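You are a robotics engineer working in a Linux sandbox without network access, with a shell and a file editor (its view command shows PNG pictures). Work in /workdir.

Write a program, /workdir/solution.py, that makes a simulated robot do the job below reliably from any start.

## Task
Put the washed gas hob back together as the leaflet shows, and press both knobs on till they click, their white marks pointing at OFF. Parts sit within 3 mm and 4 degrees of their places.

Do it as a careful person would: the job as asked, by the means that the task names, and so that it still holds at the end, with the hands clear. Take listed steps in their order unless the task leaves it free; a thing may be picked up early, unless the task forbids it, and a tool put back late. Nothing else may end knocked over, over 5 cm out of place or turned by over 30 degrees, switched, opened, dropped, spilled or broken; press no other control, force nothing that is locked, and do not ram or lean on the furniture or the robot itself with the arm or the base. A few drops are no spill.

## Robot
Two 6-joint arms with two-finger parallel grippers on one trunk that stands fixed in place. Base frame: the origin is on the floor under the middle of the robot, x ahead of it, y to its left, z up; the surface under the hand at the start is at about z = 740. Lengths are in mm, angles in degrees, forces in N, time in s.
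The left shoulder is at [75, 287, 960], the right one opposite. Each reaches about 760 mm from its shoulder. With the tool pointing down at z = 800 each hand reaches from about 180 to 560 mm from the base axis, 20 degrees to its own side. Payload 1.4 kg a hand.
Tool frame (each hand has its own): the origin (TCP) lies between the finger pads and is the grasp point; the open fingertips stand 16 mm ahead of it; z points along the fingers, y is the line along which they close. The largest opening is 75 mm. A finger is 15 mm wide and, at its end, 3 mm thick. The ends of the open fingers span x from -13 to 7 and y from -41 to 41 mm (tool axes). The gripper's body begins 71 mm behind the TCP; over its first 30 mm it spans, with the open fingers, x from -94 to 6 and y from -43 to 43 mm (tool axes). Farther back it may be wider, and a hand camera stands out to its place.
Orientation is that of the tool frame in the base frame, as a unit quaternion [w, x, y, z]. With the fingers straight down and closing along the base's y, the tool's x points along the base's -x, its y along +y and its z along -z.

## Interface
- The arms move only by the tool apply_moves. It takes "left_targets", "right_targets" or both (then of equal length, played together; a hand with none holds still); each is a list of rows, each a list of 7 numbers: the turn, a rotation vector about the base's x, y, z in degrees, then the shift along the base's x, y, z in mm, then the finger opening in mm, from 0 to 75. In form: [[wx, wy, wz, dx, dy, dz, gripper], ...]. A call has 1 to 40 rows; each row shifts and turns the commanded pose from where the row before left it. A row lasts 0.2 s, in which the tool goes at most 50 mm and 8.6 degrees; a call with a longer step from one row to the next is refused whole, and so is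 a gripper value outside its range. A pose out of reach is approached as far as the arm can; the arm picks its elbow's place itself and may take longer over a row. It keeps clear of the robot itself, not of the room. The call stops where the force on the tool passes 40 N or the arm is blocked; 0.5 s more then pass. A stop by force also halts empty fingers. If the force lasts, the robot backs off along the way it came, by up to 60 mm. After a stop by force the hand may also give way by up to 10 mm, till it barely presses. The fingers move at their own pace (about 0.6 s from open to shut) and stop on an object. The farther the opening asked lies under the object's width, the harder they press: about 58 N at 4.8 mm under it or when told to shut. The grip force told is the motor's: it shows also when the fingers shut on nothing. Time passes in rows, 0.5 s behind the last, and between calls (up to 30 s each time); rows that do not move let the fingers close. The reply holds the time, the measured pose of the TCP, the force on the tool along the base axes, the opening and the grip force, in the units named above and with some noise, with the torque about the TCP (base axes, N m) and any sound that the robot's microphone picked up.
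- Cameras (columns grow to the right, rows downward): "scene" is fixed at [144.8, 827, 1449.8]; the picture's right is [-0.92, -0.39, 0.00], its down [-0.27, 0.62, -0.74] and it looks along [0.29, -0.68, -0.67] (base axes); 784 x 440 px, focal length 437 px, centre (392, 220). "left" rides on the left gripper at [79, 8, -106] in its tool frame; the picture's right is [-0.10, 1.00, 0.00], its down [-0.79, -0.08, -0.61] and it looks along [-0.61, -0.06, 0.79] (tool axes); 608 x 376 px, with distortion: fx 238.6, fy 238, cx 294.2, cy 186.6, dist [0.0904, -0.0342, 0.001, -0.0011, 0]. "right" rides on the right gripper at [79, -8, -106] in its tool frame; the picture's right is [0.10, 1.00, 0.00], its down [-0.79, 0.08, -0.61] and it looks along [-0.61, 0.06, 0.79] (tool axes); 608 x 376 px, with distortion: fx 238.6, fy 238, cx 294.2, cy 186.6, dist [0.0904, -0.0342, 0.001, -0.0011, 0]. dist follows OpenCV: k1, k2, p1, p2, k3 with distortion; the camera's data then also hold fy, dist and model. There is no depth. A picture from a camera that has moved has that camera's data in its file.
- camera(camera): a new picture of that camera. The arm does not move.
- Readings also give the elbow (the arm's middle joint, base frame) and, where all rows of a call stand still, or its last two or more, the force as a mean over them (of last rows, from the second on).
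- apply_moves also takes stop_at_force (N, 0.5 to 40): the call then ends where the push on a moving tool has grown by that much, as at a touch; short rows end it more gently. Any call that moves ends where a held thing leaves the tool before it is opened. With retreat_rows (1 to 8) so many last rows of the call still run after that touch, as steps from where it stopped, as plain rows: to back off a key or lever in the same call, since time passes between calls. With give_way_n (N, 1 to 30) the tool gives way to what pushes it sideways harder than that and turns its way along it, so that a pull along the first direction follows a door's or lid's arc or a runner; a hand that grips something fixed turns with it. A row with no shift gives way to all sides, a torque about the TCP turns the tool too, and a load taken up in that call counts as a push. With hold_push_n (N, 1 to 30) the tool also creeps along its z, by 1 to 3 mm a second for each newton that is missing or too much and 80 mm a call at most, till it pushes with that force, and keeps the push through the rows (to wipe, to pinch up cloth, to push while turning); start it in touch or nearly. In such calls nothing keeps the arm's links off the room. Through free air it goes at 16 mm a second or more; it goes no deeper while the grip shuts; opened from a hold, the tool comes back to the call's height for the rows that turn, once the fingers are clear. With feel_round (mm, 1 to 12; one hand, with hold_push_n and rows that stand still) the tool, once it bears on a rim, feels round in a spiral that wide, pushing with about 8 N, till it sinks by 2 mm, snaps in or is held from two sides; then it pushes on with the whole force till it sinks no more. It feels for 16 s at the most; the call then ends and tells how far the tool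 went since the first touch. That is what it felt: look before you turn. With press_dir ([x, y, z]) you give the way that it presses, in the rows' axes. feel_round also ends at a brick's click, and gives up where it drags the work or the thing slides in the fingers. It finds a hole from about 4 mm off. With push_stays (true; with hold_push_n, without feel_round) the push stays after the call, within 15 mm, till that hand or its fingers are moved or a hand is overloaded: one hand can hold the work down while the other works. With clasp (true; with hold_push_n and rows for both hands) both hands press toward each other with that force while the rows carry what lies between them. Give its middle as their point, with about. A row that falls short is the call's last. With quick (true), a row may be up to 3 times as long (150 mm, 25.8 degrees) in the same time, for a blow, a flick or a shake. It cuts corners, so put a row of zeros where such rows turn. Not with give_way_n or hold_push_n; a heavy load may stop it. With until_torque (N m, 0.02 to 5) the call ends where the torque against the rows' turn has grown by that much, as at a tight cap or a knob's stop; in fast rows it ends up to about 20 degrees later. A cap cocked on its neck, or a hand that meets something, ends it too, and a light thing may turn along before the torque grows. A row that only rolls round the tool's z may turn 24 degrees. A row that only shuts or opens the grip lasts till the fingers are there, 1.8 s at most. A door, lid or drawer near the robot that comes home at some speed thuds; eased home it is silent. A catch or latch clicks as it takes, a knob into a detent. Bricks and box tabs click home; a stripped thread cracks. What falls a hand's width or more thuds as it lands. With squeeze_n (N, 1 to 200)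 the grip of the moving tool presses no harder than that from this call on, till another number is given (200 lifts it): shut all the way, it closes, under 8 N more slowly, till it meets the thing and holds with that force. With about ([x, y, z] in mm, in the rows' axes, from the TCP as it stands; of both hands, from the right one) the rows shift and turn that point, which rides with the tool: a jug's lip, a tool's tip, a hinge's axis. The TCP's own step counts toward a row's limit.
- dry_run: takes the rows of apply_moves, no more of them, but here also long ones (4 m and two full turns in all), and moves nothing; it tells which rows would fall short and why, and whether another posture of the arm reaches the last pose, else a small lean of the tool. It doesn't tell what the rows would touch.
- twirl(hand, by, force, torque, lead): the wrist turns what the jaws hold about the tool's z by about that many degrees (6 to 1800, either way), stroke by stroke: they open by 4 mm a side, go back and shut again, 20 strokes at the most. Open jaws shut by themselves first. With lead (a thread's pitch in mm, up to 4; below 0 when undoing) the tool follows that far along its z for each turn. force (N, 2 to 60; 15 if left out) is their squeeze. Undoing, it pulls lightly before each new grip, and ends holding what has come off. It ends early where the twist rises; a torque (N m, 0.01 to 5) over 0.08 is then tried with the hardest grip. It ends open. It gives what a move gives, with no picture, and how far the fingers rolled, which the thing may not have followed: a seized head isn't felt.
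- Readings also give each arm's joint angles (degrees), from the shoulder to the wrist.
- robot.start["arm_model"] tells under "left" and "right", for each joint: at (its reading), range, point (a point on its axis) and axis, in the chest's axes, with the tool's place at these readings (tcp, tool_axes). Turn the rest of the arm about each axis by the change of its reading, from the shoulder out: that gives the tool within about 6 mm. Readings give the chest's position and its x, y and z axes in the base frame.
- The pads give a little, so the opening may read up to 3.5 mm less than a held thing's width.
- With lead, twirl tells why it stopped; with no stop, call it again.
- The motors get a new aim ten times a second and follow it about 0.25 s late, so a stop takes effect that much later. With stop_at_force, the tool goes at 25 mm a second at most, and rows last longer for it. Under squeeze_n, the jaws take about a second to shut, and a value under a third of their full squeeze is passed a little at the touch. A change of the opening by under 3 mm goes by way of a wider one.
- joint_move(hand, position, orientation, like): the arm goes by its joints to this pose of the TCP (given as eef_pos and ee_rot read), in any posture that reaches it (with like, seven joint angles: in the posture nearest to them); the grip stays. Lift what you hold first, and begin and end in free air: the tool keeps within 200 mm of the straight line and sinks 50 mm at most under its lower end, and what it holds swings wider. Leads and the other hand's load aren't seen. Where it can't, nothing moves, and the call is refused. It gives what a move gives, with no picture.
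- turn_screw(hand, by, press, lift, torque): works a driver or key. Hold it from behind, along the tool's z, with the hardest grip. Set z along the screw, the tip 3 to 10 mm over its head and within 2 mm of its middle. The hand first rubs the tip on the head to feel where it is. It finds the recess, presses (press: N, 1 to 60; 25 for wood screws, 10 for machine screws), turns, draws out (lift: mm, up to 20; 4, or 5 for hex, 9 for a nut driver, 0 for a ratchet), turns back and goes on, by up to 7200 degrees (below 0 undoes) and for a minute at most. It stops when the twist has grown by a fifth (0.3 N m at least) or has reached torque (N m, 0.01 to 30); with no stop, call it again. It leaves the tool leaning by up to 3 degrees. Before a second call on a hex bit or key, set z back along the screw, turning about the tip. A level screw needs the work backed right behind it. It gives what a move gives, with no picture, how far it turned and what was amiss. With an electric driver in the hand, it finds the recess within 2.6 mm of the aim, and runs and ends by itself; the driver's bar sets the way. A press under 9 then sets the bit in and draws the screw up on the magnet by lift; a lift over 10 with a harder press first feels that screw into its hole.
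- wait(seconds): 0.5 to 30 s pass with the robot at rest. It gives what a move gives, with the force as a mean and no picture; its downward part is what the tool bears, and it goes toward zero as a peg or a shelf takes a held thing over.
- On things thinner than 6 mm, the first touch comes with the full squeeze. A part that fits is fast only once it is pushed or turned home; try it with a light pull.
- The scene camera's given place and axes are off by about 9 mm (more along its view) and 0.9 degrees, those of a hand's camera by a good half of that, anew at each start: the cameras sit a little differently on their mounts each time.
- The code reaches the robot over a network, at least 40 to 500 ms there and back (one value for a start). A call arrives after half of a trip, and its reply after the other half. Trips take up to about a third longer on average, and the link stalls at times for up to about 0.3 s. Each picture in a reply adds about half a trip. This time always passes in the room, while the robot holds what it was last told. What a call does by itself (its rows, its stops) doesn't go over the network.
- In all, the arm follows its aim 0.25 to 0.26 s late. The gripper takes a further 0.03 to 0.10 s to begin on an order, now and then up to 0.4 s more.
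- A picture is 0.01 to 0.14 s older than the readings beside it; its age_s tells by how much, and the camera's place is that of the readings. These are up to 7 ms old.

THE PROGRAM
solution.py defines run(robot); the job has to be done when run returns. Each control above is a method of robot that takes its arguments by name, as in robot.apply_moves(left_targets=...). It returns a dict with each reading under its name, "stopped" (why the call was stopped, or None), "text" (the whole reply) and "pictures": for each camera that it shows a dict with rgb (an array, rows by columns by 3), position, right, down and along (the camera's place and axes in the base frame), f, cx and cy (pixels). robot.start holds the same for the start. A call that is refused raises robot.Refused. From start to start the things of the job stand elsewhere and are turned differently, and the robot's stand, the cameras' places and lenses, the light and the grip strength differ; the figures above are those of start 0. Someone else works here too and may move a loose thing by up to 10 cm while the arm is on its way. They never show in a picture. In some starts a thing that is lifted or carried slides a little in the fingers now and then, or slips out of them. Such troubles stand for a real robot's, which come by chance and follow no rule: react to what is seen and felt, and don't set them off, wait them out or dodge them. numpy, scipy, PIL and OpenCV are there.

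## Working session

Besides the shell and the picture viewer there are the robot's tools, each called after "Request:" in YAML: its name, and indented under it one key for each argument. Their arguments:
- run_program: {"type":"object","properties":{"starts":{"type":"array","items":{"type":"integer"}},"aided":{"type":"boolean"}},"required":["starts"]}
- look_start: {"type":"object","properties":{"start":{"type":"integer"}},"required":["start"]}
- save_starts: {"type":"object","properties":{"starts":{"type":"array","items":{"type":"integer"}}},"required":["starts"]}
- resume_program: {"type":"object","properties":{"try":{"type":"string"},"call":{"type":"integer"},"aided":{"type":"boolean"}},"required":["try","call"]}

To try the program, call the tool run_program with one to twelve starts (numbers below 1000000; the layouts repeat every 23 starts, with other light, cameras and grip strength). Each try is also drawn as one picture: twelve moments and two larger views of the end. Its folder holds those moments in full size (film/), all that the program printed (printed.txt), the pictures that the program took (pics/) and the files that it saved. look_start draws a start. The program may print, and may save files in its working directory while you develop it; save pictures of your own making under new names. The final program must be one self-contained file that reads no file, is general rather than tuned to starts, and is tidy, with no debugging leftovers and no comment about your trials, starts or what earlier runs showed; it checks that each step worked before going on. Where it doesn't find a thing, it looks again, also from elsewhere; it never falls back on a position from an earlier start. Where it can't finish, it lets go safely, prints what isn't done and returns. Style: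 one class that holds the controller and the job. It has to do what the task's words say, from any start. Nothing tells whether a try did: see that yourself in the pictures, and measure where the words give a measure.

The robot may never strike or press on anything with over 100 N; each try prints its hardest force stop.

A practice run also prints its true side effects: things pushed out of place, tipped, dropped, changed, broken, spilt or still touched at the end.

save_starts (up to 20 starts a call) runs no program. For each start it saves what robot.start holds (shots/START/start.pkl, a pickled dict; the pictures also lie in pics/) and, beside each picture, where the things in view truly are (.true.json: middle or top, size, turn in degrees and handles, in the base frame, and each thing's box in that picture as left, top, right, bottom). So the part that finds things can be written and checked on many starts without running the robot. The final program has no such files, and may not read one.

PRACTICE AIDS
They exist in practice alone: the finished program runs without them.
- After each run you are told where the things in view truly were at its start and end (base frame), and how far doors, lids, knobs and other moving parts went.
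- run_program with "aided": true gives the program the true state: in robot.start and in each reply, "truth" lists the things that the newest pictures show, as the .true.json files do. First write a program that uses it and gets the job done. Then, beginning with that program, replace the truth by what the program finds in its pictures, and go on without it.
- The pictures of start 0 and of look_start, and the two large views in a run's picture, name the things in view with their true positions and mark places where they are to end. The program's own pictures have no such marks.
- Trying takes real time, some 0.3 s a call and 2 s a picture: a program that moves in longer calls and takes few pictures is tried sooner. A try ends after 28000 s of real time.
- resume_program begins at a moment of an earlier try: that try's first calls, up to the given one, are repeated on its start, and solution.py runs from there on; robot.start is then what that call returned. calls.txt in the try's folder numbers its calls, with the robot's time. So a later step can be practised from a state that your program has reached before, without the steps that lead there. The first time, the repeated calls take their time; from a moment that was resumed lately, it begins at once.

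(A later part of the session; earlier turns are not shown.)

Request:
run_program:
  starts: [454,449,457,441,437,438,439,440,442,443,459,478]
  aided: false

```text
start 454: the program ran to its end; ended at 762 s after 326 calls; force stops 0; side effects: none; picture: runs/062_start454/film.png
truly, at the start (base frame, mm): gas hob middle [418.0, 102.0, 776.0], turned -84.0 degrees; drip ring middle [282.0, 421.0, 748.0], turned -98.0 degrees; large burner crown middle [227.0, -213.0, 749.0], turned -91.0 degrees; large burner cap middle [203.0, 219.0, 748.0], turned 8.0 degrees; pan support middle [479.0, 424.0, 765.0], turned 54.0 degrees; knob bezel middle [232.0, 148.0, 744.0], turned -90.0 degrees; drip ring middle [221.0, -347.0, 748.0], turned 159.0 degrees; small burner crown middle [212.0, 315.0, 749.0], turned 89.0 degrees; small burner cap middle [312.0, -217.0, 748.0], turned -81.0 degrees; pan support middle [545.0, -281.0, 765.0], turned 100.0 degrees; knob bezel middle [222.0, 90.0, 744.0], turned -1.0 degrees; hob knob middle [219.0, 18.0, 755.0], turned -73.0 degrees; hob knob middle [381.0, -262.0, 755.0], turned -137.0 degrees; leaflet middle [683.0, 48.0, 873.0], turned -92.0 degrees
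truly, at the end (base frame, mm): gas hob middle [418.0, 102.0, 776.0], turned -84.0 degrees; drip ring middle [443.0, 198.0, 798.0], turned -173.0 degrees; large burner crown middle [442.0, 197.0, 811.0], turned -84.0 degrees; large burner cap middle [441.0, 197.0, 822.0], turned 43.0 degrees; pan support middle [442.0, 198.0, 815.0], turned 6.0 degrees; knob bezel middle [321.0, 186.0, 794.0], turned -143.0 degrees; drip ring middle [461.0, 12.0, 798.0], turned -83.0 degrees; small burner crown middle [461.0, 12.0, 811.0], turned 115.0 degrees; small burner cap middle [461.0, 13.0, 822.0], turned -75.0 degrees; pan support middle [462.0, 13.0, 815.0], turned 96.0 degrees; knob bezel middle [340.0, 0.0, 794.0], turned 55.0 degrees; hob knob middle [321.0, 185.0, 814.0], turned -85.0 degrees; hob knob middle [340.0, 0.0, 814.0], turned -84.0 degrees
The hob is put together.

start 449: the program ran to its end; ended at 1477 s after 693 calls; force stops 1, the hardest at 40 N; side effects: none; picture: runs/062_start449/film.png
truly, at the start (base frame, mm): gas hob middle [658.0, -8.0, 776.0], turned 90.0 degrees; drip ring middle [455.0, 468.0, 748.0], turned 40.0 degrees; large burner crown middle [414.0, -211.0, 749.0], turned -79.0 degrees; large burner cap middle [467.0, 313.0, 748.0], turned -78.0 degrees; pan support middle [636.0, 392.0, 765.0], turned 165.0 degrees; knob bezel middle [412.0, 156.0, 744.0], turned -27.0 degrees; drip ring middle [462.0, -353.0, 748.0], turned 87.0 degrees; small burner crown middle [386.0, 293.0, 749.0], turned 177.0 degrees; small burner cap middle [476.0, -94.0, 748.0], turned -112.0 degrees; pan support middle [636.0, -321.0, 765.0], turned 80.0 degrees; knob bezel middle [427.0, -25.0, 744.0], turned -100.0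 degrees; hob knob middle [445.0, 41.0, 755.0], turned -47.0 degrees; hob knob middle [487.0, -182.0, 755.0], turned 55.0 degrees
truly, at the end (base frame, mm): gas hob middle [650.0, -15.0, 776.0], turned 89.0 degrees; drip ring middle [617.0, 78.0, 798.0], turned -34.0 degrees; large burner crown middle [614.0, -106.0, 811.0], turned -70.0 degrees; large burner cap middle [613.0, -106.0, 822.0], turned -131.0 degrees; pan support middle [617.0, 78.0, 815.0], turned 179.0 degrees; knob bezel middle [739.0, 77.0, 794.0], turned -29.0 degrees; drip ring middle [612.0, -106.0, 798.0], turned 119.0 degrees; small burner crown middle [617.0, 79.0, 811.0], turned 116.0 degrees; small burner cap middle [617.0, 78.0, 822.0], turned -95.0 degrees; pan support middle [613.0, -106.0, 815.0], turned 89.0 degrees; knob bezel middle [735.0, -109.0, 794.0], turned -131.0 degrees; hob knob middle [740.0, 76.0, 814.0], turned 89.0 degrees; hob knob middle [736.0, -110.0, 814.0], turned 88.0 degrees
Trying again: the right arm was stopped: stopped in row 5 (right hand): the force on the tool passed its limit at 40 N (the readings are from after the stop); the commanded pose is now the measured one
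The hob is put together.

start 457: the program ran to its end; ended at 730 s after 338 calls; force stops 0; side effects: none; picture: runs/062_start457/film.png
truly, at the start (base frame, mm): gas hob middle [480.0, -3.0, 776.0], turned -88.0 degrees; drip ring middle [308.0, 404.0, 748.0], turned 21.0 degrees; large burner crown middle [287.0, -240.0, 749.0], turned -18.0 degrees; large burner cap middle [268.0, 140.0, 748.0], turned -2.0 degrees; pan support middle [566.0, 331.0, 765.0], turned -152.0 degrees; knob bezel middle [426.0, 266.0, 744.0], turned -2.0 degrees; drip ring middle [297.0, -428.0, 748.0], turned -176.0 degrees; small burner crown middle [332.0, 255.0, 749.0], turned -18.0 degrees; small burner cap middle [287.0, -134.0, 748.0], turned -26.0 degrees; pan support middle [635.0, -340.0, 765.0], turned 163.0 degrees; knob bezel middle [303.0, -55.0, 744.0], turned -179.0 degrees; hob knob middle [295.0, 29.0, 755.0], turned -113.0 degrees; hob knob middle [424.0, -369.0, 755.0], turned -168.0 degrees
truly, at the end (base frame, mm): gas hob middle [480.0, -3.0, 776.0], turned -88.0 degrees; drip ring middle [512.0, 91.0, 798.0], turned -27.0 degrees; large burner crown middle [512.0, 91.0, 811.0], turned 24.0 degrees; large burner cap middle [511.0, 91.0, 822.0], turned 51.0 degrees; pan support middle [512.0, 91.0, 815.0], turned -178.0 degrees; knob bezel middle [389.0, 87.0, 794.0], turned -36.0 degrees; drip ring middle [519.0, -94.0, 798.0], turned -123.0 degrees; small burner crown middle [518.0, -95.0, 811.0], turned -65.0 degrees; small burner cap middle [518.0, -95.0, 822.0], turned -55.0 degrees; pan support middle [519.0, -95.0, 815.0], turned -178.0 degrees; knob bezel middle [396.0, -99.0, 794.0], turned 172.0 degrees; hob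 knob middle [389.0, 87.0, 814.0], turned -88.0 degrees; hob knob middle [396.0, -99.0, 814.0], turned -89.0 degrees
Trying again: the knob bezel is not where it was
The hob is put together.

start 441: the program ran to its end; ended at 697 s after 340 calls; force stops 0; side effects: none; picture: runs/062_start441/film.png
truly, at the start (base frame, mm): gas hob middle [487.0, -27.0, 776.0], turned -88.0 degrees; drip ring middle [289.0, 371.0, 748.0], turned 140.0 degrees; large burner crown middle [267.0, -293.0, 749.0], turned 83.0 degrees; large burner cap middle [309.0, 136.0, 748.0], turned -176.0 degrees; pan support middle [515.0, 276.0, 765.0], turned 103.0 degrees; knob bezel middle [312.0, 29.0, 744.0], turned -115.0 degrees; drip ring middle [328.0, -409.0, 748.0], turned -178.0 degrees; small burner crown middle [321.0, 243.0, 749.0], turned 56.0 degrees; small burner cap middle [283.0, -215.0, 748.0], turned -80.0 degrees; pan support middle [499.0, -381.0, 765.0], turned -164.0 degrees; knob bezel middle [298.0, -102.0, 744.0], turned -58.0 degrees; hob knob middle [298.0, -35.0, 755.0], turned 96.0 degrees; hob knob middle [358.0, -297.0, 755.0], turned -51.0 degrees; potato middle [480.0, 740.0, 937.0], turned 90.0 degrees
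truly, at the end (base frame, mm): gas hob middle [487.0, -27.0, 776.0], turned -88.0 degrees; drip ring middle [519.0, 67.0, 798.0], turned 60.0 degrees; large burner crown middle [517.0, 68.0, 811.0], turned 135.0 degrees; large burner cap middle [517.0, 67.0, 822.0], turned 175.0 degrees; pan support middle [518.0, 67.0, 815.0], turned 92.0 degrees; knob bezel middle [396.0, 62.0, 794.0], turned -114.0 degrees; drip ring middle [525.0, -118.0, 798.0], turned -137.0 degrees; small burner crown middle [524.0, -118.0, 811.0], turned 6.0 degrees; small burner cap middle [524.0, -118.0, 822.0], turned -129.0 degrees; pan support middle [525.0, -118.0, 815.0], turned -88.0 degrees; knob bezel middle [401.0, -122.0, 794.0], turned -78.0 degrees; hob knob middle [396.0, 63.0, 814.0], turned -88.0 degrees; hob knob middle [402.0, -123.0, 814.0], turned -88.0 degrees
The hob is put together.

start 437: the program ran to its end; ended at 642 s after 314 calls; force stops 0; side effects: none; picture: runs/062_start437/film.png
truly, at the start (base frame, mm): gas hob middle [491.0, 98.0, 776.0], turned -89.0 degrees; drip ring middle [371.0, 455.0, 748.0], turned -127.0 degrees; large burner crown middle [322.0, -153.0, 749.0], turned -89.0 degrees; large burner cap middle [318.0, 145.0, 748.0], turned -85.0 degrees; pan support middle [560.0, 410.0, 765.0], turned -84.0 degrees; knob bezel middle [396.0, 337.0, 744.0], turned -94.0 degrees; drip ring middle [317.0, -355.0, 748.0], turned -88.0 degrees; small burner crown middle [298.0, 319.0, 749.0], turned -93.0 degrees; small burner cap middle [306.0, -29.0, 748.0], turned -57.0 degrees; pan support middle [491.0, -197.0, 765.0], turned 102.0 degrees; knob bezel middle [266.0, 42.0, 744.0], turned 105.0 degrees; hob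 knob middle [245.0, 154.0, 755.0], turned -159.0 degrees; hob knob middle [344.0, -244.0, 755.0], turned -16.0 degrees
truly, at the end (base frame, mm): gas hob middle [491.0, 98.0, 776.0], turned -89.0 degrees; drip ring middle [523.0, 191.0, 798.0], turned -156.0 degrees; large burner crown middle [524.0, 191.0, 811.0], turned -38.0 degrees; large burner cap middle [523.0, 191.0, 822.0], turned -85.0 degrees; pan support middle [525.0, 191.0, 815.0], turned -89.0 degrees; knob bezel middle [402.0, 190.0, 794.0], turned -164.0 degrees; drip ring middle [526.0, 6.0, 798.0], turned -5.0 degrees; small burner crown middle [526.0, 5.0, 811.0], turned -52.0 degrees; small burner cap middle [526.0, 5.0, 822.0], turned -27.0 degrees; pan support middle [526.0, 6.0, 815.0], turned 91.0 degrees; knob bezel middle [403.0, 4.0, 794.0], turned 145.0 degrees; hob knob middle [402.0, 190.0, 814.0], turned -90.0 degrees; hob knob middle [404.0, 4.0, 814.0], turned -88.0 degrees
The hob is put together.

start 438: the program ran to its end; ended at 854 s after 412 calls; force stops 0; side effects: none; picture: runs/062_start438/film.png
truly, at the start (base frame, mm): gas hob middle [615.0, -40.0, 776.0], turned -90.0 degrees; drip ring middle [501.0, 332.0, 748.0], turned 124.0 degrees; large burner crown middle [455.0, -301.0, 749.0], turned -87.0 degrees; large burner cap middle [415.0, 124.0, 748.0], turned -103.0 degrees; pan support middle [682.0, 289.0, 765.0], turned -86.0 degrees; knob bezel middle [452.0, 44.0, 744.0], turned -98.0 degrees; drip ring middle [532.0, -424.0, 748.0], turned -154.0 degrees; small burner crown middle [471.0, 207.0, 749.0], turned -41.0 degrees; small burner cap middle [405.0, -175.0, 748.0], turned -85.0 degrees; pan support middle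 [755.0, -385.0, 765.0], turned 139.0 degrees; knob bezel middle [443.0, -111.0, 744.0], turned -106.0 degrees; hob knob middle [441.0, -28.0, 755.0], turned 88.0 degrees; hob knob middle [556.0, -313.0, 755.0], turned 22.0 degrees
truly, at the end (base frame, mm): gas hob middle [615.0, -40.0, 776.0], turned -90.0 degrees; drip ring middle [649.0, 53.0, 798.0], turned 115.0 degrees; large burner crown middle [649.0, 53.0, 811.0], turned -46.0 degrees; large burner cap middle [650.0, 53.0, 822.0], turned -93.0 degrees; pan support middle [650.0, 53.0, 815.0], turned -90.0 degrees; knob bezel middle [527.0, 53.0, 794.0], turned -60.0 degrees; drip ring middle [650.0, -132.0, 798.0], turned -104.0 degrees; small burner crown middle [650.0, -133.0, 811.0], turned -62.0 degrees; small burner cap middle [650.0, -133.0, 822.0], turned -95.0 degrees; pan support middle [650.0, -132.0, 815.0], turned -180.0 degrees; knob bezel middle [528.0, -133.0, 794.0], turned -95.0 degrees; hob knob middle [527.0, 53.0, 814.0], turned -89.0 degrees; hob knob middle [527.0, -133.0, 814.0], turned -90.0 degrees
Trying again: the knob bezel is not where it was
The hob is put together.

start 439: the program ran to its end; ended at 706 s after 322 calls; force stops 0; side effects: none; picture: runs/062_start439/film.png
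truly, at the start (base frame, mm): gas hob middle [580.0, -61.0, 776.0], turned -89.0 degrees; drip ring middle [429.0, 377.0, 748.0], turned -168.0 degrees; large burner crown middle [335.0, -291.0, 749.0], turned -42.0 degrees; large burner cap middle [429.0, 237.0, 748.0], turned 15.0 degrees; pan support middle [697.0, 281.0, 765.0], turned 169.0 degrees; knob bezel middle [386.0, -195.0, 744.0], turned 145.0 degrees; drip ring middle [417.0, -448.0, 748.0], turned -77.0 degrees; small burner crown middle [368.0, 85.0, 749.0], turned 146.0 degrees; small burner cap middle [450.0, -299.0, 748.0], turned -94.0 degrees; pan support middle [689.0, -358.0, 765.0], turned -100.0 degrees; knob bezel middle [369.0, -119.0, 744.0], turned -27.0 degrees; hob knob middle [414.0, -18.0, 755.0], turned -155.0 degrees; hob knob middle [558.0, -449.0, 755.0], turned 67.0 degrees; potato middle [580.0, 740.0, 937.0], turned 90.0 degrees
truly, at the end (base frame, mm): gas hob middle [580.0, -61.0, 776.0], turned -89.0 degrees; drip ring middle [613.0, 32.0, 798.0], turned 174.0 degrees; large burner crown middle [612.0, 32.0, 811.0], turned -11.0 degrees; large burner cap middle [613.0, 31.0, 822.0], turned -3.0 degrees; pan support middle [613.0, 32.0, 815.0], turned -179.0 degrees; knob bezel middle [493.0, -156.0, 794.0], turned 127.0 degrees; drip ring middle [616.0, -153.0, 798.0], turned -28.0 degrees; small burner crown middle [615.0, -154.0, 811.0], turned 118.0 degrees; small burner cap middle [615.0, -154.0, 822.0], turned -123.0 degrees; pan support middle [616.0, -154.0, 815.0], turned -89.0 degrees; knob bezel middle [491.0, 30.0, 794.0], turned 4.0 degrees; hob knob middle [490.0, 30.0, 814.0], turned -90.0 degrees; hob knob middle [493.0, -156.0, 814.0], turned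 -91.0 degrees
The hob is put together.

start 440: the program ran to its end; ended at 715 s after 341 calls; force stops 0; side effects: none; picture: runs/062_start440/film.png
truly, at the start (base frame, mm): gas hob middle [492.0, 12.0, 776.0], turned -95.0 degrees; drip ring middle [441.0, 365.0, 748.0], turned -48.0 degrees; large burner crown middle [267.0, -249.0, 749.0], turned -94.0 degrees; large burner cap middle [275.0, 190.0, 748.0], turned -79.0 degrees; pan support middle [632.0, 351.0, 765.0], turned 159.0 degrees; knob bezel middle [291.0, 15.0, 744.0], turned -83.0 degrees; drip ring middle [301.0, -388.0, 748.0], turned 165.0 degrees; small burner crown middle [303.0, 304.0, 749.0], turned 151.0 degrees; small burner cap middle [264.0, -162.0, 748.0], turned -105.0 degrees; pan support middle [502.0, -358.0, 765.0], turned -121.0 degrees; knob bezel middle [303.0, -51.0, 744.0], turned -105.0 degrees; hob knob middle [280.0, 89.0, 755.0], turned 78.0 degrees; hob knob middle [342.0, -278.0, 755.0], turned -45.0 degrees
truly, at the end (base frame, mm): gas hob middle [492.0, 12.0, 776.0], turned -95.0 degrees; drip ring middle [533.0, 102.0, 798.0], turned -82.0 degrees; large burner crown middle [534.0, 102.0, 811.0], turned -40.0 degrees; large burner cap middle [534.0, 102.0, 822.0], turned -24.0 degrees; pan support middle [534.0, 102.0, 815.0], turned 175.0 degrees; knob bezel middle [412.0, 113.0, 794.0], turned -38.0 degrees; drip ring middle [518.0, -83.0, 798.0], turned -138.0 degrees; small burner crown middle [518.0, -84.0, 811.0], turned 116.0 degrees; small burner cap middle [517.0, -84.0, 822.0], turned -150.0 degrees; pan support middle [518.0, -83.0, 815.0], turned -95.0 degrees; knob bezel middle [397.0, -72.0, 794.0], turned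 -140.0 degrees; hob knob middle [412.0, 113.0, 814.0], turned -93.0 degrees; hob knob middle [396.0, -73.0, 814.0], turned -96.0 degrees; colander middle [180.0, 830.0, 953.0], turned 110.0 degrees
The hob is put together.

start 442: the program ran to its end; ended at 783 s after 365 calls; force stops 0; side effects: none; picture: runs/062_start442/film.png
truly, at the start (base frame, mm): gas hob middle [593.0, 79.0, 776.0], turned -90.0 degrees; drip ring middle [383.0, 423.0, 748.0], turned -48.0 degrees; large burner crown middle [512.0, -177.0, 749.0], turned -162.0 degrees; large burner cap middle [411.0, 250.0, 748.0], turned 169.0 degrees; pan support middle [685.0, 441.0, 765.0], turned 147.0 degrees; knob bezel middle [383.0, 169.0, 744.0], turned -68.0 degrees; drip ring middle [389.0, -336.0, 748.0], turned 50.0 degrees; small burner crown middle [510.0, 354.0, 749.0], turned 174.0 degrees; small burner cap middle [378.0, -142.0, 748.0], turned -94.0 degrees; pan support middle [648.0, -272.0, 765.0], turned 172.0 degrees; knob bezel middle [422.0, 17.0, 744.0], turned -68.0 degrees; hob knob middle [371.0, -45.0, 755.0], turned -4.0 degrees; hob knob middle [515.0, -300.0, 755.0], turned 0.0 degrees
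truly, at the end (base frame, mm): gas hob middle [593.0, 79.0, 776.0], turned -90.0 degrees; drip ring middle [629.0, 172.0, 798.0], turned -92.0 degrees; large burner crown middle [627.0, 172.0, 811.0], turned -123.0 degrees; large burner cap middle [628.0, 172.0, 822.0], turned 169.0 degrees; pan support middle [628.0, 171.0, 815.0], turned 180.0 degrees; knob bezel middle [506.0, 172.0, 794.0], turned -48.0 degrees; drip ring middle [629.0, -13.0, 798.0], turned 120.0 degrees; small burner crown middle [627.0, -14.0, 811.0], turned 134.0 degrees; small burner cap middle [628.0, -13.0, 822.0], turned -64.0 degrees; pan support middle [628.0, -14.0, 815.0], turned -180.0 degrees; knob bezel middle [505.0, -15.0, 794.0], turned -88.0 degrees; hob knob middle [505.0, 172.0, 814.0], turned -90.0 degrees; hob knob middle [505.0, -14.0, 814.0], turned -90.0 degrees
Trying again: the hob knob is not where it was
The hob is put together.

start 443: the program ran to its end; ended at 800 s after 348 calls; force stops 0; side effects: none; picture: runs/062_start443/film.png
truly, at the start (base frame, mm): gas hob middle [548.0, 27.0, 776.0], turned -87.0 degrees; drip ring middle [384.0, 406.0, 748.0], turned -160.0 degrees; large burner crown middle [380.0, -248.0, 749.0], turned -88.0 degrees; large burner cap middle [351.0, 160.0, 748.0], turned -93.0 degrees; pan support middle [609.0, 336.0, 765.0], turned 118.0 degrees; knob bezel middle [374.0, 60.0, 744.0], turned 173.0 degrees; drip ring middle [398.0, -408.0, 748.0], turned 105.0 degrees; small burner crown middle [331.0, 279.0, 749.0], turned 64.0 degrees; small burner cap middle [376.0, -73.0, 748.0], turned -90.0 degrees; pan support middle [602.0, -322.0, 765.0], turned -28.0 degrees; knob bezel middle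 [334.0, -142.0, 744.0], turned 97.0 degrees; hob knob middle [303.0, -57.0, 755.0], turned 121.0 degrees; hob knob middle [451.0, -218.0, 755.0], turned -167.0 degrees
truly, at the end (base frame, mm): gas hob middle [548.0, 27.0, 776.0], turned -87.0 degrees; drip ring middle [579.0, 121.0, 798.0], turned 153.0 degrees; large burner crown middle [578.0, 122.0, 811.0], turned -55.0 degrees; large burner cap middle [577.0, 122.0, 822.0], turned -80.0 degrees; pan support middle [578.0, 122.0, 815.0], turned 93.0 degrees; knob bezel middle [455.0, 116.0, 794.0], turned 155.0 degrees; drip ring middle [587.0, -64.0, 798.0], turned 163.0 degrees; small burner crown middle [587.0, -64.0, 811.0], turned 25.0 degrees; small burner cap middle [587.0, -64.0, 822.0], turned -87.0 degrees; pan support middle [587.0, -63.0, 815.0], turned 3.0 degrees; knob bezel middle [464.0, -69.0, 794.0], turned 70.0 degrees; hob knob middle [455.0, 116.0, 814.0], turned -87.0 degrees; hob knob middle [464.0, -70.0, 814.0], turned -87.0 degrees
The hob is put together.

start 459: the program ran to its end; ended at 703 s after 319 calls; force stops 0; side effects: none; picture: runs/062_start459/film.png
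truly, at the start (base frame, mm): gas hob middle [537.0, -19.0, 776.0], turned -88.0 degrees; drip ring middle [476.0, 293.0, 748.0], turned 161.0 degrees; large burner crown middle [349.0, -309.0, 749.0], turned -1.0 degrees; large burner cap middle [321.0, 156.0, 748.0], turned -115.0 degrees; pan support middle [690.0, 298.0, 765.0], turned -148.0 degrees; knob bezel middle [354.0, 38.0, 744.0], turned 126.0 degrees; drip ring middle [362.0, -428.0, 748.0], turned -115.0 degrees; small burner crown middle [358.0, 347.0, 749.0], turned 2.0 degrees; small burner cap middle [352.0, -158.0, 748.0], turned -3.0 degrees; pan support middle [538.0, -360.0, 765.0], turned 97.0 degrees; knob bezel middle [325.0, -236.0, 744.0], turned 116.0 degrees; hob knob middle [304.0, -45.0, 755.0], turned 104.0 degrees; hob knob middle [421.0, -302.0, 755.0], turned -59.0 degrees
truly, at the end (base frame, mm): gas hob middle [537.0, -19.0, 776.0], turned -88.0 degrees; drip ring middle [569.0, 74.0, 798.0], turned 156.0 degrees; large burner crown middle [568.0, 75.0, 811.0], turned 91.0 degrees; large burner cap middle [568.0, 74.0, 822.0], turned -73.0 degrees; pan support middle [569.0, 75.0, 815.0], turned -178.0 degrees; knob bezel middle [447.0, 71.0, 794.0], turned 149.0 degrees; drip ring middle [574.0, -111.0, 798.0], turned -74.0 degrees; small burner crown middle [573.0, -112.0, 811.0], turned -106.0 degrees; small burner cap middle [574.0, -111.0, 822.0], turned -11.0 degrees; pan support middle [574.0, -112.0, 815.0], turned 92.0 degrees; knob bezel middle [451.0, -115.0, 794.0], turned 108.0 degrees; hob knob middle [446.0, 71.0, 814.0], turned -89.0 degrees; hob knob middle [451.0, -115.0, 814.0], turned -88.0 degrees; colander middle [230.0, 780.0, 953.0], turned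 110.0 degrees
Trying again: the knob bezel is not where it was
The hob is put together.

start 478: the program ran to its end; ended at 770 s after 375 calls; force stops 0; side effects: none; picture: runs/062_start478/film.png
truly, at the start (base frame, mm): gas hob middle [573.0, 0.0, 776.0], turned -84.0 degrees; drip ring middle [441.0, 419.0, 748.0], turned 17.0 degrees; large burner crown middle [376.0, -257.0, 749.0], turned 132.0 degrees; large burner cap middle [373.0, 202.0, 748.0], turned 92.0 degrees; pan support middle [670.0, 364.0, 765.0], turned 122.0 degrees; knob bezel middle [365.0, 83.0, 744.0], turned -101.0 degrees; drip ring middle [499.0, -409.0, 748.0], turned 147.0 degrees; small burner crown middle [502.0, 306.0, 749.0], turned 176.0 degrees; small burner cap middle [358.0, -152.0, 748.0], turned -77.0 degrees; pan support middle [761.0, -346.0, 765.0], turned 62.0 degrees; knob bezel middle [363.0, -85.0, 744.0], turned -94.0 degrees; hob knob middle [384.0, 4.0, 755.0], turned -47.0 degrees; hob knob middle [552.0, -285.0, 755.0], turned -81.0 degrees
truly, at the end (base frame, mm): gas hob middle [573.0, 0.0, 776.0], turned -84.0 degrees; drip ring middle [599.0, 95.0, 798.0], turned -28.0 degrees; large burner crown middle [598.0, 96.0, 811.0], turned 169.0 degrees; large burner cap middle [598.0, 95.0, 822.0], turned 107.0 degrees; pan support middle [598.0, 95.0, 815.0], turned 96.0 degrees; knob bezel middle [475.0, 83.0, 794.0], turned -75.0 degrees; drip ring middle [616.0, -88.0, 798.0], turned -126.0 degrees; small burner crown middle [617.0, -89.0, 811.0], turned 123.0 degrees; small burner cap middle [617.0, -89.0, 822.0], turned -121.0 degrees; pan support middle [617.0, -89.0, 815.0], turned 96.0 degrees; knob bezel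 middle [495.0, -101.0, 794.0], turned -118.0 degrees; hob knob middle [476.0, 83.0, 814.0], turned -83.0 degrees; hob knob middle [495.0, -102.0, 814.0], turned -85.0 degrees
Trying again: the drip ring is not where it was
The hob is put together.
```

View /workdir/runs/062_start449/film.png

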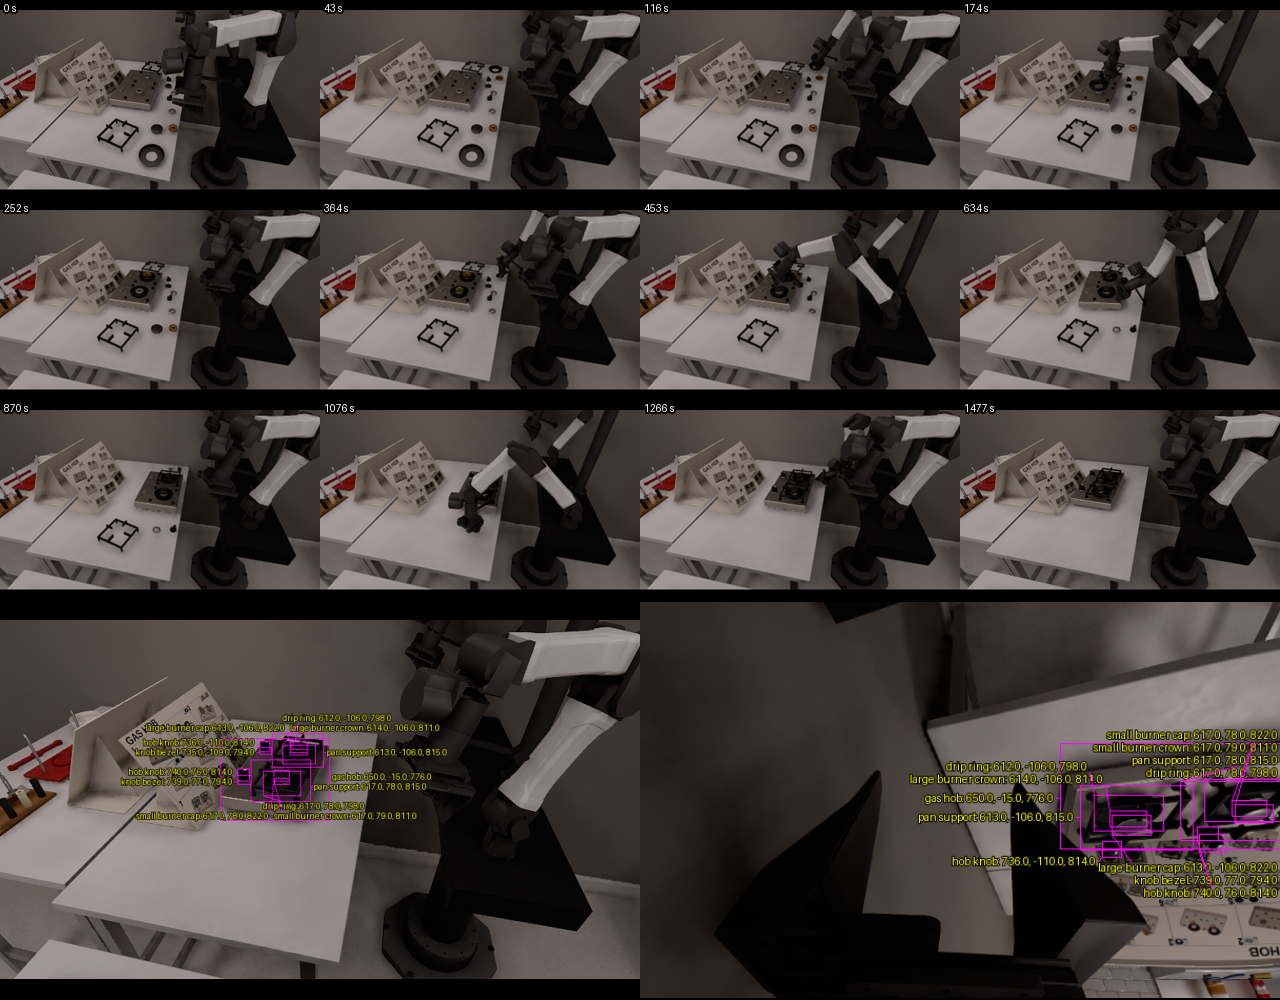

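```bash
cd /workdir && cmp solution.py dev/solution_v9.py
```

```text
(no output)
```

Request:
run_program:
  starts: [444,445,446,447,448,450,451,452,453,456,458]
  aided: false

```text
start 444: the program ran to its end; ended at 696 s after 325 calls; force stops 0; side effects: none; picture: runs/063_start444/film.png
truly, at the start (base frame, mm): gas hob middle [451.0, -33.0, 776.0], turned -92.0 degrees; drip ring middle [291.0, 373.0, 748.0], turned 109.0 degrees; large burner crown middle [239.0, -131.0, 749.0], turned -7.0 degrees; large burner cap middle [205.0, 179.0, 748.0], turned 93.0 degrees; pan support middle [536.0, 303.0, 765.0], turned 111.0 degrees; knob bezel middle [252.0, -44.0, 744.0], turned 93.0 degrees; drip ring middle [302.0, -469.0, 748.0], turned -124.0 degrees; small burner crown middle [307.0, 245.0, 749.0], turned 110.0 degrees; small burner cap middle [206.0, -244.0, 748.0], turned -6.0 degrees; pan support middle [587.0, -381.0, 765.0], turned -70.0 degrees; knob bezel middle [272.0, 106.0, 744.0], turned 65.0 degrees; hob knob middle [201.0, 48.0, 755.0], turned -32.0 degrees; hob knob middle [384.0, -275.0, 755.0], turned -109.0 degrees; leaflet middle [694.0, -56.0, 873.0], turned -91.0 degrees
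truly, at the end (base frame, mm): gas hob middle [451.0, -33.0, 776.0], turned -92.0 degrees; drip ring middle [487.0, 59.0, 798.0], turned 35.0 degrees; large burner crown middle [488.0, 59.0, 811.0], turned 51.0 degrees; large burner cap middle [488.0, 59.0, 822.0], turned -29.0 degrees; pan support middle [488.0, 59.0, 815.0], turned 88.0 degrees; knob bezel middle [360.0, -123.0, 794.0], turned 32.0 degrees; drip ring middle [483.0, -126.0, 798.0], turned -65.0 degrees; small burner crown middle [483.0, -127.0, 811.0], turned 59.0 degrees; small burner cap middle [483.0, -127.0, 822.0], turned 82.0 degrees; pan support middle [482.0, -127.0, 815.0], turned -91.0 degrees; knob bezel middle [366.0, 62.0, 794.0], turned 114.0 degrees; hob knob middle [365.0, 63.0, 814.0], turned -91.0 degrees; hob knob middle [360.0, -123.0, 814.0], turned -92.0 degrees
The hob is put together.

start 445: the program ran to its end; ended at 743 s after 350 calls; force stops 0; side effects: none; picture: runs/063_start445/film.png
truly, at the start (base frame, mm): gas hob middle [621.0, -15.0, 776.0], turned -90.0 degrees; drip ring middle [484.0, 338.0, 748.0], turned -165.0 degrees; large burner crown middle [430.0, -268.0, 749.0], turned -96.0 degrees; large burner cap middle [402.0, 188.0, 748.0], turned 7.0 degrees; pan support middle [659.0, 299.0, 765.0], turned -108.0 degrees; knob bezel middle [442.0, 89.0, 744.0], turned 140.0 degrees; drip ring middle [492.0, -433.0, 748.0], turned -106.0 degrees; small burner crown middle [502.0, 224.0, 749.0], turned 45.0 degrees; small burner cap middle [443.0, -186.0, 748.0], turned -61.0 degrees; pan support middle [676.0, -327.0, 765.0], turned 101.0 degrees; knob bezel middle [417.0, -103.0, 744.0], turned 168.0 degrees; hob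 knob middle [433.0, 11.0, 755.0], turned 160.0 degrees; hob knob middle [527.0, -305.0, 755.0], turned 165.0 degrees
truly, at the end (base frame, mm): gas hob middle [621.0, -15.0, 776.0], turned -90.0 degrees; drip ring middle [656.0, 78.0, 798.0], turned 177.0 degrees; large burner crown middle [656.0, 78.0, 811.0], turned -56.0 degrees; large burner cap middle [657.0, 77.0, 822.0], turned 41.0 degrees; pan support middle [656.0, 78.0, 815.0], turned -90.0 degrees; knob bezel middle [534.0, 78.0, 794.0], turned 120.0 degrees; drip ring middle [656.0, -107.0, 798.0], turned -43.0 degrees; small burner crown middle [655.0, -108.0, 811.0], turned 45.0 degrees; small burner cap middle [655.0, -108.0, 822.0], turned -61.0 degrees; pan support middle [655.0, -107.0, 815.0], turned 90.0 degrees; knob bezel middle [533.0, -107.0, 794.0], turned 157.0 degrees; hob knob middle [533.0, 78.0, 814.0], turned -91.0 degrees; hob knob middle [533.0, -108.0, 814.0], turned -88.0 degrees
The hob is put together.

start 446: the program ran to its end; ended at 815 s after 352 calls; force stops 0; side effects: none; picture: runs/063_start446/film.png
truly, at the start (base frame, mm): gas hob middle [526.0, -19.0, 776.0], turned -87.0 degrees; drip ring middle [356.0, 367.0, 748.0], turned -3.0 degrees; large burner crown middle [333.0, -322.0, 749.0], turned 37.0 degrees; large burner cap middle [327.0, 114.0, 748.0], turned -92.0 degrees; pan support middle [579.0, 337.0, 765.0], turned 158.0 degrees; knob bezel middle [332.0, 48.0, 744.0], turned -90.0 degrees; drip ring middle [396.0, -465.0, 748.0], turned -43.0 degrees; small burner crown middle [414.0, 224.0, 749.0], turned -161.0 degrees; small burner cap middle [344.0, -194.0, 748.0], turned -50.0 degrees; pan support middle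 [612.0, -375.0, 765.0], turned 92.0 degrees; knob bezel middle [300.0, 181.0, 744.0], turned -3.0 degrees; hob knob middle [358.0, -121.0, 755.0], turned -78.0 degrees; hob knob middle [487.0, -263.0, 755.0], turned -59.0 degrees
truly, at the end (base frame, mm): gas hob middle [526.0, -19.0, 776.0], turned -87.0 degrees; drip ring middle [558.0, 75.0, 798.0], turned -27.0 degrees; large burner crown middle [556.0, 76.0, 811.0], turned 139.0 degrees; large burner cap middle [557.0, 76.0, 822.0], turned -79.0 degrees; pan support middle [557.0, 76.0, 815.0], turned -177.0 degrees; knob bezel middle [444.0, -116.0, 794.0], turned -117.0 degrees; drip ring middle [566.0, -109.0, 798.0], turned 12.0 degrees; small burner crown middle [565.0, -111.0, 811.0], turned -148.0 degrees; small burner cap middle [565.0, -110.0, 822.0], turned -47.0 degrees; pan support middle [566.0, -110.0, 815.0], turned 93.0 degrees; knob bezel middle [434.0, 69.0, 794.0], turned 32.0 degrees; hob knob middle [434.0, 70.0, 814.0], turned -88.0 degrees; hob knob middle [443.0, -116.0, 814.0], turned -87.0 degrees
The hob is put together.

start 447: the program ran to its end; ended at 765 s after 359 calls; force stops 0; side effects: none; picture: runs/063_start447/film.png
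truly, at the start (base frame, mm): gas hob middle [540.0, 14.0, 776.0], turned -88.0 degrees; drip ring middle [419.0, 389.0, 748.0], turned -13.0 degrees; large burner crown middle [356.0, -295.0, 749.0], turned -67.0 degrees; large burner cap middle [346.0, -80.0, 748.0], turned -96.0 degrees; pan support middle [623.0, 375.0, 765.0], turned 1.0 degrees; knob bezel middle [498.0, 272.0, 744.0], turned 100.0 degrees; drip ring middle [329.0, -428.0, 748.0], turned -108.0 degrees; small burner crown middle [355.0, 213.0, 749.0], turned 59.0 degrees; small burner cap middle [361.0, -202.0, 748.0], turned -110.0 degrees; pan support middle [665.0, -326.0, 765.0], turned 73.0 degrees; knob bezel middle [446.0, -252.0, 744.0], turned -66.0 degrees; hob knob middle [354.0, 102.0, 755.0], turned -62.0 degrees; hob knob middle [455.0, -370.0, 755.0], turned -166.0 degrees
truly, at the end (base frame, mm): gas hob middle [540.0, 14.0, 776.0], turned -88.0 degrees; drip ring middle [572.0, 107.0, 798.0], turned -63.0 degrees; large burner crown middle [571.0, 108.0, 811.0], turned -26.0 degrees; large burner cap middle [572.0, 108.0, 822.0], turned -44.0 degrees; pan support middle [570.0, 108.0, 815.0], turned 2.0 degrees; knob bezel middle [449.0, 103.0, 794.0], turned 92.0 degrees; drip ring middle [578.0, -78.0, 798.0], turned -48.0 degrees; small burner crown middle [577.0, -78.0, 811.0], turned -8.0 degrees; small burner cap middle [577.0, -79.0, 822.0], turned -97.0 degrees; pan support middle [577.0, -78.0, 815.0], turned 92.0 degrees; knob bezel middle [454.0, -82.0, 794.0], turned -64.0 degrees; hob knob middle [449.0, 104.0, 814.0], turned -88.0 degrees; hob knob middle [455.0, -82.0, 814.0], turned -88.0 degrees
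Trying again: the small burner crown is not where it was
The hob is put together.

start 448: the program ran to its end; ended at 1098 s after 443 calls; force stops 0; side effects: none; picture: runs/063_start448/film.png
truly, at the start (base frame, mm): gas hob middle [572.0, 15.0, 776.0], turned -91.0 degrees; drip ring middle [444.0, 409.0, 748.0], turned -71.0 degrees; large burner crown middle [465.0, -311.0, 749.0], turned -87.0 degrees; large burner cap middle [542.0, 283.0, 748.0], turned -174.0 degrees; pan support middle [690.0, 327.0, 765.0], turned -83.0 degrees; knob bezel middle [406.0, 111.0, 744.0], turned -84.0 degrees; drip ring middle [400.0, -418.0, 748.0], turned 1.0 degrees; small burner crown middle [413.0, 258.0, 749.0], turned -26.0 degrees; small burner cap middle [389.0, -190.0, 748.0], turned -87.0 degrees; pan support middle [659.0, -365.0, 765.0], turned 95.0 degrees; knob bezel middle [381.0, -125.0, 744.0], turned -94.0 degrees; hob knob middle [363.0, -9.0, 755.0], turned 138.0 degrees; hob knob middle [565.0, -228.0, 755.0], turned -127.0 degrees
truly, at the end (base frame, mm): gas hob middle [572.0, 15.0, 776.0], turned -91.0 degrees; drip ring middle [609.0, 106.0, 798.0], turned -100.0 degrees; large burner crown middle [609.0, 107.0, 811.0], turned -39.0 degrees; large burner cap middle [608.0, 107.0, 822.0], turned 92.0 degrees; pan support middle [609.0, 107.0, 815.0], turned -91.0 degrees; knob bezel middle [486.0, 110.0, 794.0], turned -116.0 degrees; drip ring middle [605.0, -78.0, 798.0], turned 58.0 degrees; small burner crown middle [605.0, -79.0, 811.0], turned -49.0 degrees; small burner cap middle [605.0, -80.0, 822.0], turned -100.0 degrees; pan support middle [605.0, -79.0, 815.0], turned 89.0 degrees; knob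 bezel middle [482.0, -77.0, 794.0], turned -96.0 degrees; hob knob middle [486.0, 109.0, 814.0], turned -90.0 degrees; hob knob middle [482.0, -76.0, 814.0], turned -93.0 degrees
Trying again: the right arm was stopped: stopped in row 10 (right hand): the held thing left the tool; the commanded pose is now the measured one
Trying again: the left arm was stopped: stopped in row 9 (left hand): the held thing left the tool; the commanded pose is now the measured one
The hob is put together.

start 450: the program ran to its end; ended at 998 s after 428 calls; force stops 0; side effects: none; picture: runs/063_start450/film.png
truly, at the start (base frame, mm): gas hob middle [586.0, -69.0, 776.0], turned -87.0 degrees; drip ring middle [410.0, 304.0, 748.0], turned 2.0 degrees; large burner crown middle [385.0, -414.0, 749.0], turned 179.0 degrees; large burner cap middle [372.0, 90.0, 748.0], turned -80.0 degrees; pan support middle [598.0, 247.0, 765.0], turned -106.0 degrees; knob bezel middle [404.0, -33.0, 744.0], turned -98.0 degrees; drip ring middle [367.0, -529.0, 748.0], turned -79.0 degrees; small burner crown middle [434.0, 176.0, 749.0], turned 128.0 degrees; small burner cap middle [405.0, -210.0, 748.0], turned -31.0 degrees; pan support middle [701.0, -441.0, 765.0], turned -160.0 degrees; knob bezel middle [322.0, -50.0, 744.0], turned -140.0 degrees; hob knob middle [492.0, -326.0, 755.0], turned -150.0 degrees; hob knob middle [397.0, -296.0, 755.0], turned -133.0 degrees; potato middle [580.0, 690.0, 937.0], turned 90.0 degrees
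truly, at the end (base frame, mm): gas hob middle [586.0, -69.0, 776.0], turned -87.0 degrees; drip ring middle [616.0, 25.0, 798.0], turned -57.0 degrees; large burner crown middle [615.0, 26.0, 811.0], turned -88.0 degrees; large burner cap middle [616.0, 26.0, 822.0], turned -57.0 degrees; pan support middle [615.0, 25.0, 815.0], turned -87.0 degrees; knob bezel middle [493.0, 19.0, 794.0], turned -95.0 degrees; drip ring middle [626.0, -159.0, 798.0], turned -26.0 degrees; small burner crown middle [625.0, -160.0, 811.0], turned -174.0 degrees; small burner cap middle [626.0, -160.0, 822.0], turned -29.0 degrees; pan support middle [626.0, -160.0, 815.0], turned -177.0 degrees; knob bezel middle [503.0, -167.0, 794.0], turned -177.0 degrees; hob knob middle [503.0, -167.0, 814.0], turned -87.0 degrees; hob knob middle [493.0, 19.0, 814.0], turned -87.0 degrees
Trying again: the right arm was stopped: stopped in row 11 (right hand): the held thing left the tool; the commanded pose is now the measured one
Trying again: the right arm was stopped: stopped in row 8 (right hand): the held thing left the tool; the commanded pose is now the measured one
Trying again: the right arm was stopped: stopped in row 11 (right hand): the held thing left the tool; the commanded pose is now the measured one
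The hob is put together.

start 451: the program ran to its end; ended at 857 s after 390 calls; force stops 0; side effects: none; picture: runs/063_start451/film.png
truly, at the start (base frame, mm): gas hob middle [597.0, 34.0, 776.0], turned -88.0 degrees; drip ring middle [474.0, 450.0, 748.0], turned 144.0 degrees; large burner crown middle [383.0, -226.0, 749.0], turned -94.0 degrees; large burner cap middle [418.0, 120.0, 748.0], turned 175.0 degrees; pan support middle [645.0, 365.0, 765.0], turned 176.0 degrees; knob bezel middle [336.0, 24.0, 744.0], turned 126.0 degrees; drip ring middle [418.0, -360.0, 748.0], turned 13.0 degrees; small burner crown middle [409.0, 281.0, 749.0], turned -123.0 degrees; small burner cap middle [416.0, -133.0, 748.0], turned -51.0 degrees; pan support middle [595.0, -316.0, 765.0], turned 115.0 degrees; knob bezel middle [345.0, -43.0, 744.0], turned -11.0 degrees; hob knob middle [417.0, -9.0, 755.0], turned -110.0 degrees; hob knob middle [458.0, -243.0, 755.0], turned -168.0 degrees
truly, at the end (base frame, mm): gas hob middle [597.0, 34.0, 776.0], turned -88.0 degrees; drip ring middle [629.0, 128.0, 798.0], turned 78.0 degrees; large burner crown middle [628.0, 128.0, 811.0], turned -50.0 degrees; large burner cap middle [629.0, 128.0, 822.0], turned 178.0 degrees; pan support middle [629.0, 127.0, 815.0], turned -178.0 degrees; knob bezel middle [506.0, 124.0, 794.0], turned 149.0 degrees; drip ring middle [636.0, -57.0, 798.0], turned 69.0 degrees; small burner crown middle [635.0, -58.0, 811.0], turned -160.0 degrees; small burner cap middle [635.0, -57.0, 822.0], turned -58.0 degrees; pan support middle [635.0, -57.0, 815.0], turned 92.0 degrees; knob bezel middle [513.0, -62.0, 794.0], turned -27.0 degrees;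 hob knob middle [506.0, 124.0, 814.0], turned -88.0 degrees; hob knob middle [513.0, -62.0, 814.0], turned -86.0 degrees
Trying again: the hob knob is not where it was
The hob is put together.

start 452: the program ran to its end; ended at 988 s after 372 calls; force stops 0; side effects: none; picture: runs/063_start452/film.png
truly, at the start (base frame, mm): gas hob middle [545.0, 49.0, 776.0], turned -89.0 degrees; drip ring middle [412.0, 484.0, 748.0], turned 108.0 degrees; large burner crown middle [359.0, -142.0, 749.0], turned -110.0 degrees; large burner cap middle [371.0, 356.0, 748.0], turned 165.0 degrees; pan support middle [600.0, 424.0, 765.0], turned 6.0 degrees; knob bezel middle [265.0, 127.0, 744.0], turned -120.0 degrees; drip ring middle [362.0, -369.0, 748.0], turned -155.0 degrees; small burner crown middle [373.0, 230.0, 749.0], turned -13.0 degrees; small burner cap middle [308.0, 12.0, 748.0], turned -1.0 degrees; pan support middle [602.0, -282.0, 765.0], turned 130.0 degrees; knob bezel middle [300.0, 249.0, 744.0], turned -154.0 degrees; hob knob middle [329.0, 109.0, 755.0], turned 170.0 degrees; hob knob middle [429.0, -227.0, 755.0], turned -107.0 degrees
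truly, at the end (base frame, mm): gas hob middle [545.0, 49.0, 776.0], turned -89.0 degrees; drip ring middle [578.0, 143.0, 798.0], turned 64.0 degrees; large burner crown middle [579.0, 142.0, 811.0], turned -60.0 degrees; large burner cap middle [579.0, 142.0, 822.0], turned 145.0 degrees; pan support middle [578.0, 143.0, 815.0], turned 1.0 degrees; knob bezel middle [459.0, -46.0, 794.0], turned -171.0 degrees; drip ring middle [582.0, -43.0, 798.0], turned -92.0 degrees; small burner crown middle [581.0, -43.0, 811.0], turned -22.0 degrees; small burner cap middle [581.0, -43.0, 822.0], turned -7.0 degrees; pan support middle [581.0, -43.0, 815.0], turned 91.0 degrees; knob bezel middle [456.0, 141.0, 794.0], turned -134.0 degrees; hob knob middle [456.0, 141.0, 814.0], turned -89.0 degrees; hob knob middle [459.0, -45.0, 814.0], turned -89.0 degrees
Trying again: the small burner cap is not where it was
The hob is put together.

start 453: the program ran to its end; ended at 714 s after 332 calls; force stops 0; side effects: none; picture: runs/063_start453/film.png
truly, at the start (base frame, mm): gas hob middle [588.0, -21.0, 776.0], turned -90.0 degrees; drip ring middle [418.0, 360.0, 748.0], turned 128.0 degrees; large burner crown middle [378.0, -281.0, 749.0], turned -75.0 degrees; large burner cap middle [484.0, 222.0, 748.0], turned -5.0 degrees; pan support middle [719.0, 273.0, 765.0], turned -79.0 degrees; knob bezel middle [375.0, 59.0, 744.0], turned 58.0 degrees; drip ring middle [419.0, -414.0, 748.0], turned -42.0 degrees; small burner crown middle [368.0, 152.0, 749.0], turned -23.0 degrees; small burner cap middle [382.0, -199.0, 748.0], turned -158.0 degrees; pan support middle [591.0, -377.0, 765.0], turned -91.0 degrees; knob bezel middle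 [370.0, -116.0, 744.0], turned -67.0 degrees; hob knob middle [362.0, -23.0, 755.0], turned -69.0 degrees; hob knob middle [461.0, -268.0, 755.0], turned 154.0 degrees; potato middle [580.0, 740.0, 937.0], turned 90.0 degrees
truly, at the end (base frame, mm): gas hob middle [588.0, -21.0, 776.0], turned -90.0 degrees; drip ring middle [623.0, 72.0, 798.0], turned 109.0 degrees; large burner crown middle [622.0, 72.0, 811.0], turned -37.0 degrees; large burner cap middle [623.0, 72.0, 822.0], turned 24.0 degrees; pan support middle [623.0, 71.0, 815.0], turned -90.0 degrees; knob bezel middle [500.0, 72.0, 794.0], turned 68.0 degrees; drip ring middle [623.0, -114.0, 798.0], turned 7.0 degrees; small burner crown middle [622.0, -114.0, 811.0], turned -63.0 degrees; small burner cap middle [622.0, -114.0, 822.0], turned -159.0 degrees; pan support middle [622.0, -113.0, 815.0], turned -90.0 degrees; knob bezel middle [499.0, -114.0, 794.0], turned -98.0 degrees; hob knob middle [500.0, 72.0, 814.0], turned -90.0 degrees; hob knob middle [500.0, -114.0, 814.0], turned -90.0 degrees
The hob is put together.

start 456: the program ran to its end; ended at 752 s after 318 calls; force stops 0; side effects: none; picture: runs/063_start456/film.png
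truly, at the start (base frame, mm): gas hob middle [508.0, 70.0, 776.0], turned -90.0 degrees; drip ring middle [364.0, 459.0, 748.0], turned 101.0 degrees; large burner crown middle [316.0, -248.0, 749.0], turned -175.0 degrees; large burner cap middle [336.0, 237.0, 748.0], turned 0.0 degrees; pan support middle [626.0, 377.0, 765.0], turned -159.0 degrees; knob bezel middle [318.0, 108.0, 744.0], turned 4.0 degrees; drip ring middle [378.0, -352.0, 748.0], turned -178.0 degrees; small burner crown middle [448.0, 334.0, 749.0], turned -23.0 degrees; small burner cap middle [338.0, -124.0, 748.0], turned -99.0 degrees; pan support middle [562.0, -253.0, 765.0], turned -148.0 degrees; knob bezel middle [294.0, -51.0, 744.0], turned 39.0 degrees; hob knob middle [335.0, 46.0, 755.0], turned 93.0 degrees; hob knob middle [415.0, -231.0, 755.0], turned -41.0 degrees
truly, at the end (base frame, mm): gas hob middle [508.0, 70.0, 776.0], turned -90.0 degrees; drip ring middle [542.0, 162.0, 798.0], turned 61.0 degrees; large burner crown middle [543.0, 163.0, 811.0], turned -125.0 degrees; large burner cap middle [542.0, 163.0, 822.0], turned -1.0 degrees; pan support middle [542.0, 163.0, 815.0], turned 180.0 degrees; knob bezel middle [420.0, 163.0, 794.0], turned 24.0 degrees; drip ring middle [544.0, -23.0, 798.0], turned -126.0 degrees; small burner crown middle [542.0, -24.0, 811.0], turned -52.0 degrees; small burner cap middle [542.0, -24.0, 822.0], turned -100.0 degrees; pan support middle [543.0, -23.0, 815.0], turned -180.0 degrees; knob bezel middle [420.0, -23.0, 794.0], turned 8.0 degrees; hob knob middle [420.0, 163.0, 814.0], turned -89.0 degrees; hob knob middle [420.0, -23.0, 814.0], turned -90.0 degrees
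The hob is put together.

start 458: the program ran to its end; ended at 999 s after 420 calls; force stops 0; side effects: none; picture: runs/063_start458/film.png
truly, at the start (base frame, mm): gas hob middle [658.0, 2.0, 776.0], turned -89.0 degrees; drip ring middle [432.0, 414.0, 748.0], turned -73.0 degrees; large burner crown middle [424.0, -235.0, 749.0], turned -92.0 degrees; large burner cap middle [449.0, 202.0, 748.0], turned -81.0 degrees; pan support middle [641.0, 328.0, 765.0], turned 61.0 degrees; knob bezel middle [430.0, 67.0, 744.0], turned -129.0 degrees; drip ring middle [541.0, -367.0, 748.0], turned -82.0 degrees; small burner crown middle [463.0, 293.0, 749.0], turned 97.0 degrees; small burner cap middle [489.0, -122.0, 748.0], turned -96.0 degrees; pan support middle [718.0, -318.0, 765.0], turned -21.0 degrees; knob bezel middle [402.0, -58.0, 744.0], turned 108.0 degrees; hob knob middle [467.0, -30.0, 755.0], turned -96.0 degrees; hob knob middle [579.0, -261.0, 755.0], turned -135.0 degrees
truly, at the end (base frame, mm): gas hob middle [658.0, 2.0, 776.0], turned -89.0 degrees; drip ring middle [691.0, 96.0, 798.0], turned -129.0 degrees; large burner crown middle [691.0, 96.0, 811.0], turned -53.0 degrees; large burner cap middle [691.0, 96.0, 822.0], turned -89.0 degrees; pan support middle [691.0, 95.0, 815.0], turned 91.0 degrees; knob bezel middle [568.0, 93.0, 794.0], turned -116.0 degrees; drip ring middle [695.0, -90.0, 798.0], turned -40.0 degrees; small burner crown middle [694.0, -90.0, 811.0], turned 60.0 degrees; small burner cap middle [694.0, -90.0, 822.0], turned -132.0 degrees; pan support middle [695.0, -90.0, 815.0], turned 1.0 degrees; knob bezel middle [572.0, -92.0, 794.0], turned 91.0 degrees; hob knob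 middle [568.0, 94.0, 814.0], turned -89.0 degrees; hob knob middle [572.0, -92.0, 814.0], turned -89.0 degrees
Trying again: the small burner cap is not where it was
Trying again: the right arm was stopped: stopped in row 11 (right hand): the held thing left the tool; the commanded pose is now the measured one
The hob is put together.
```

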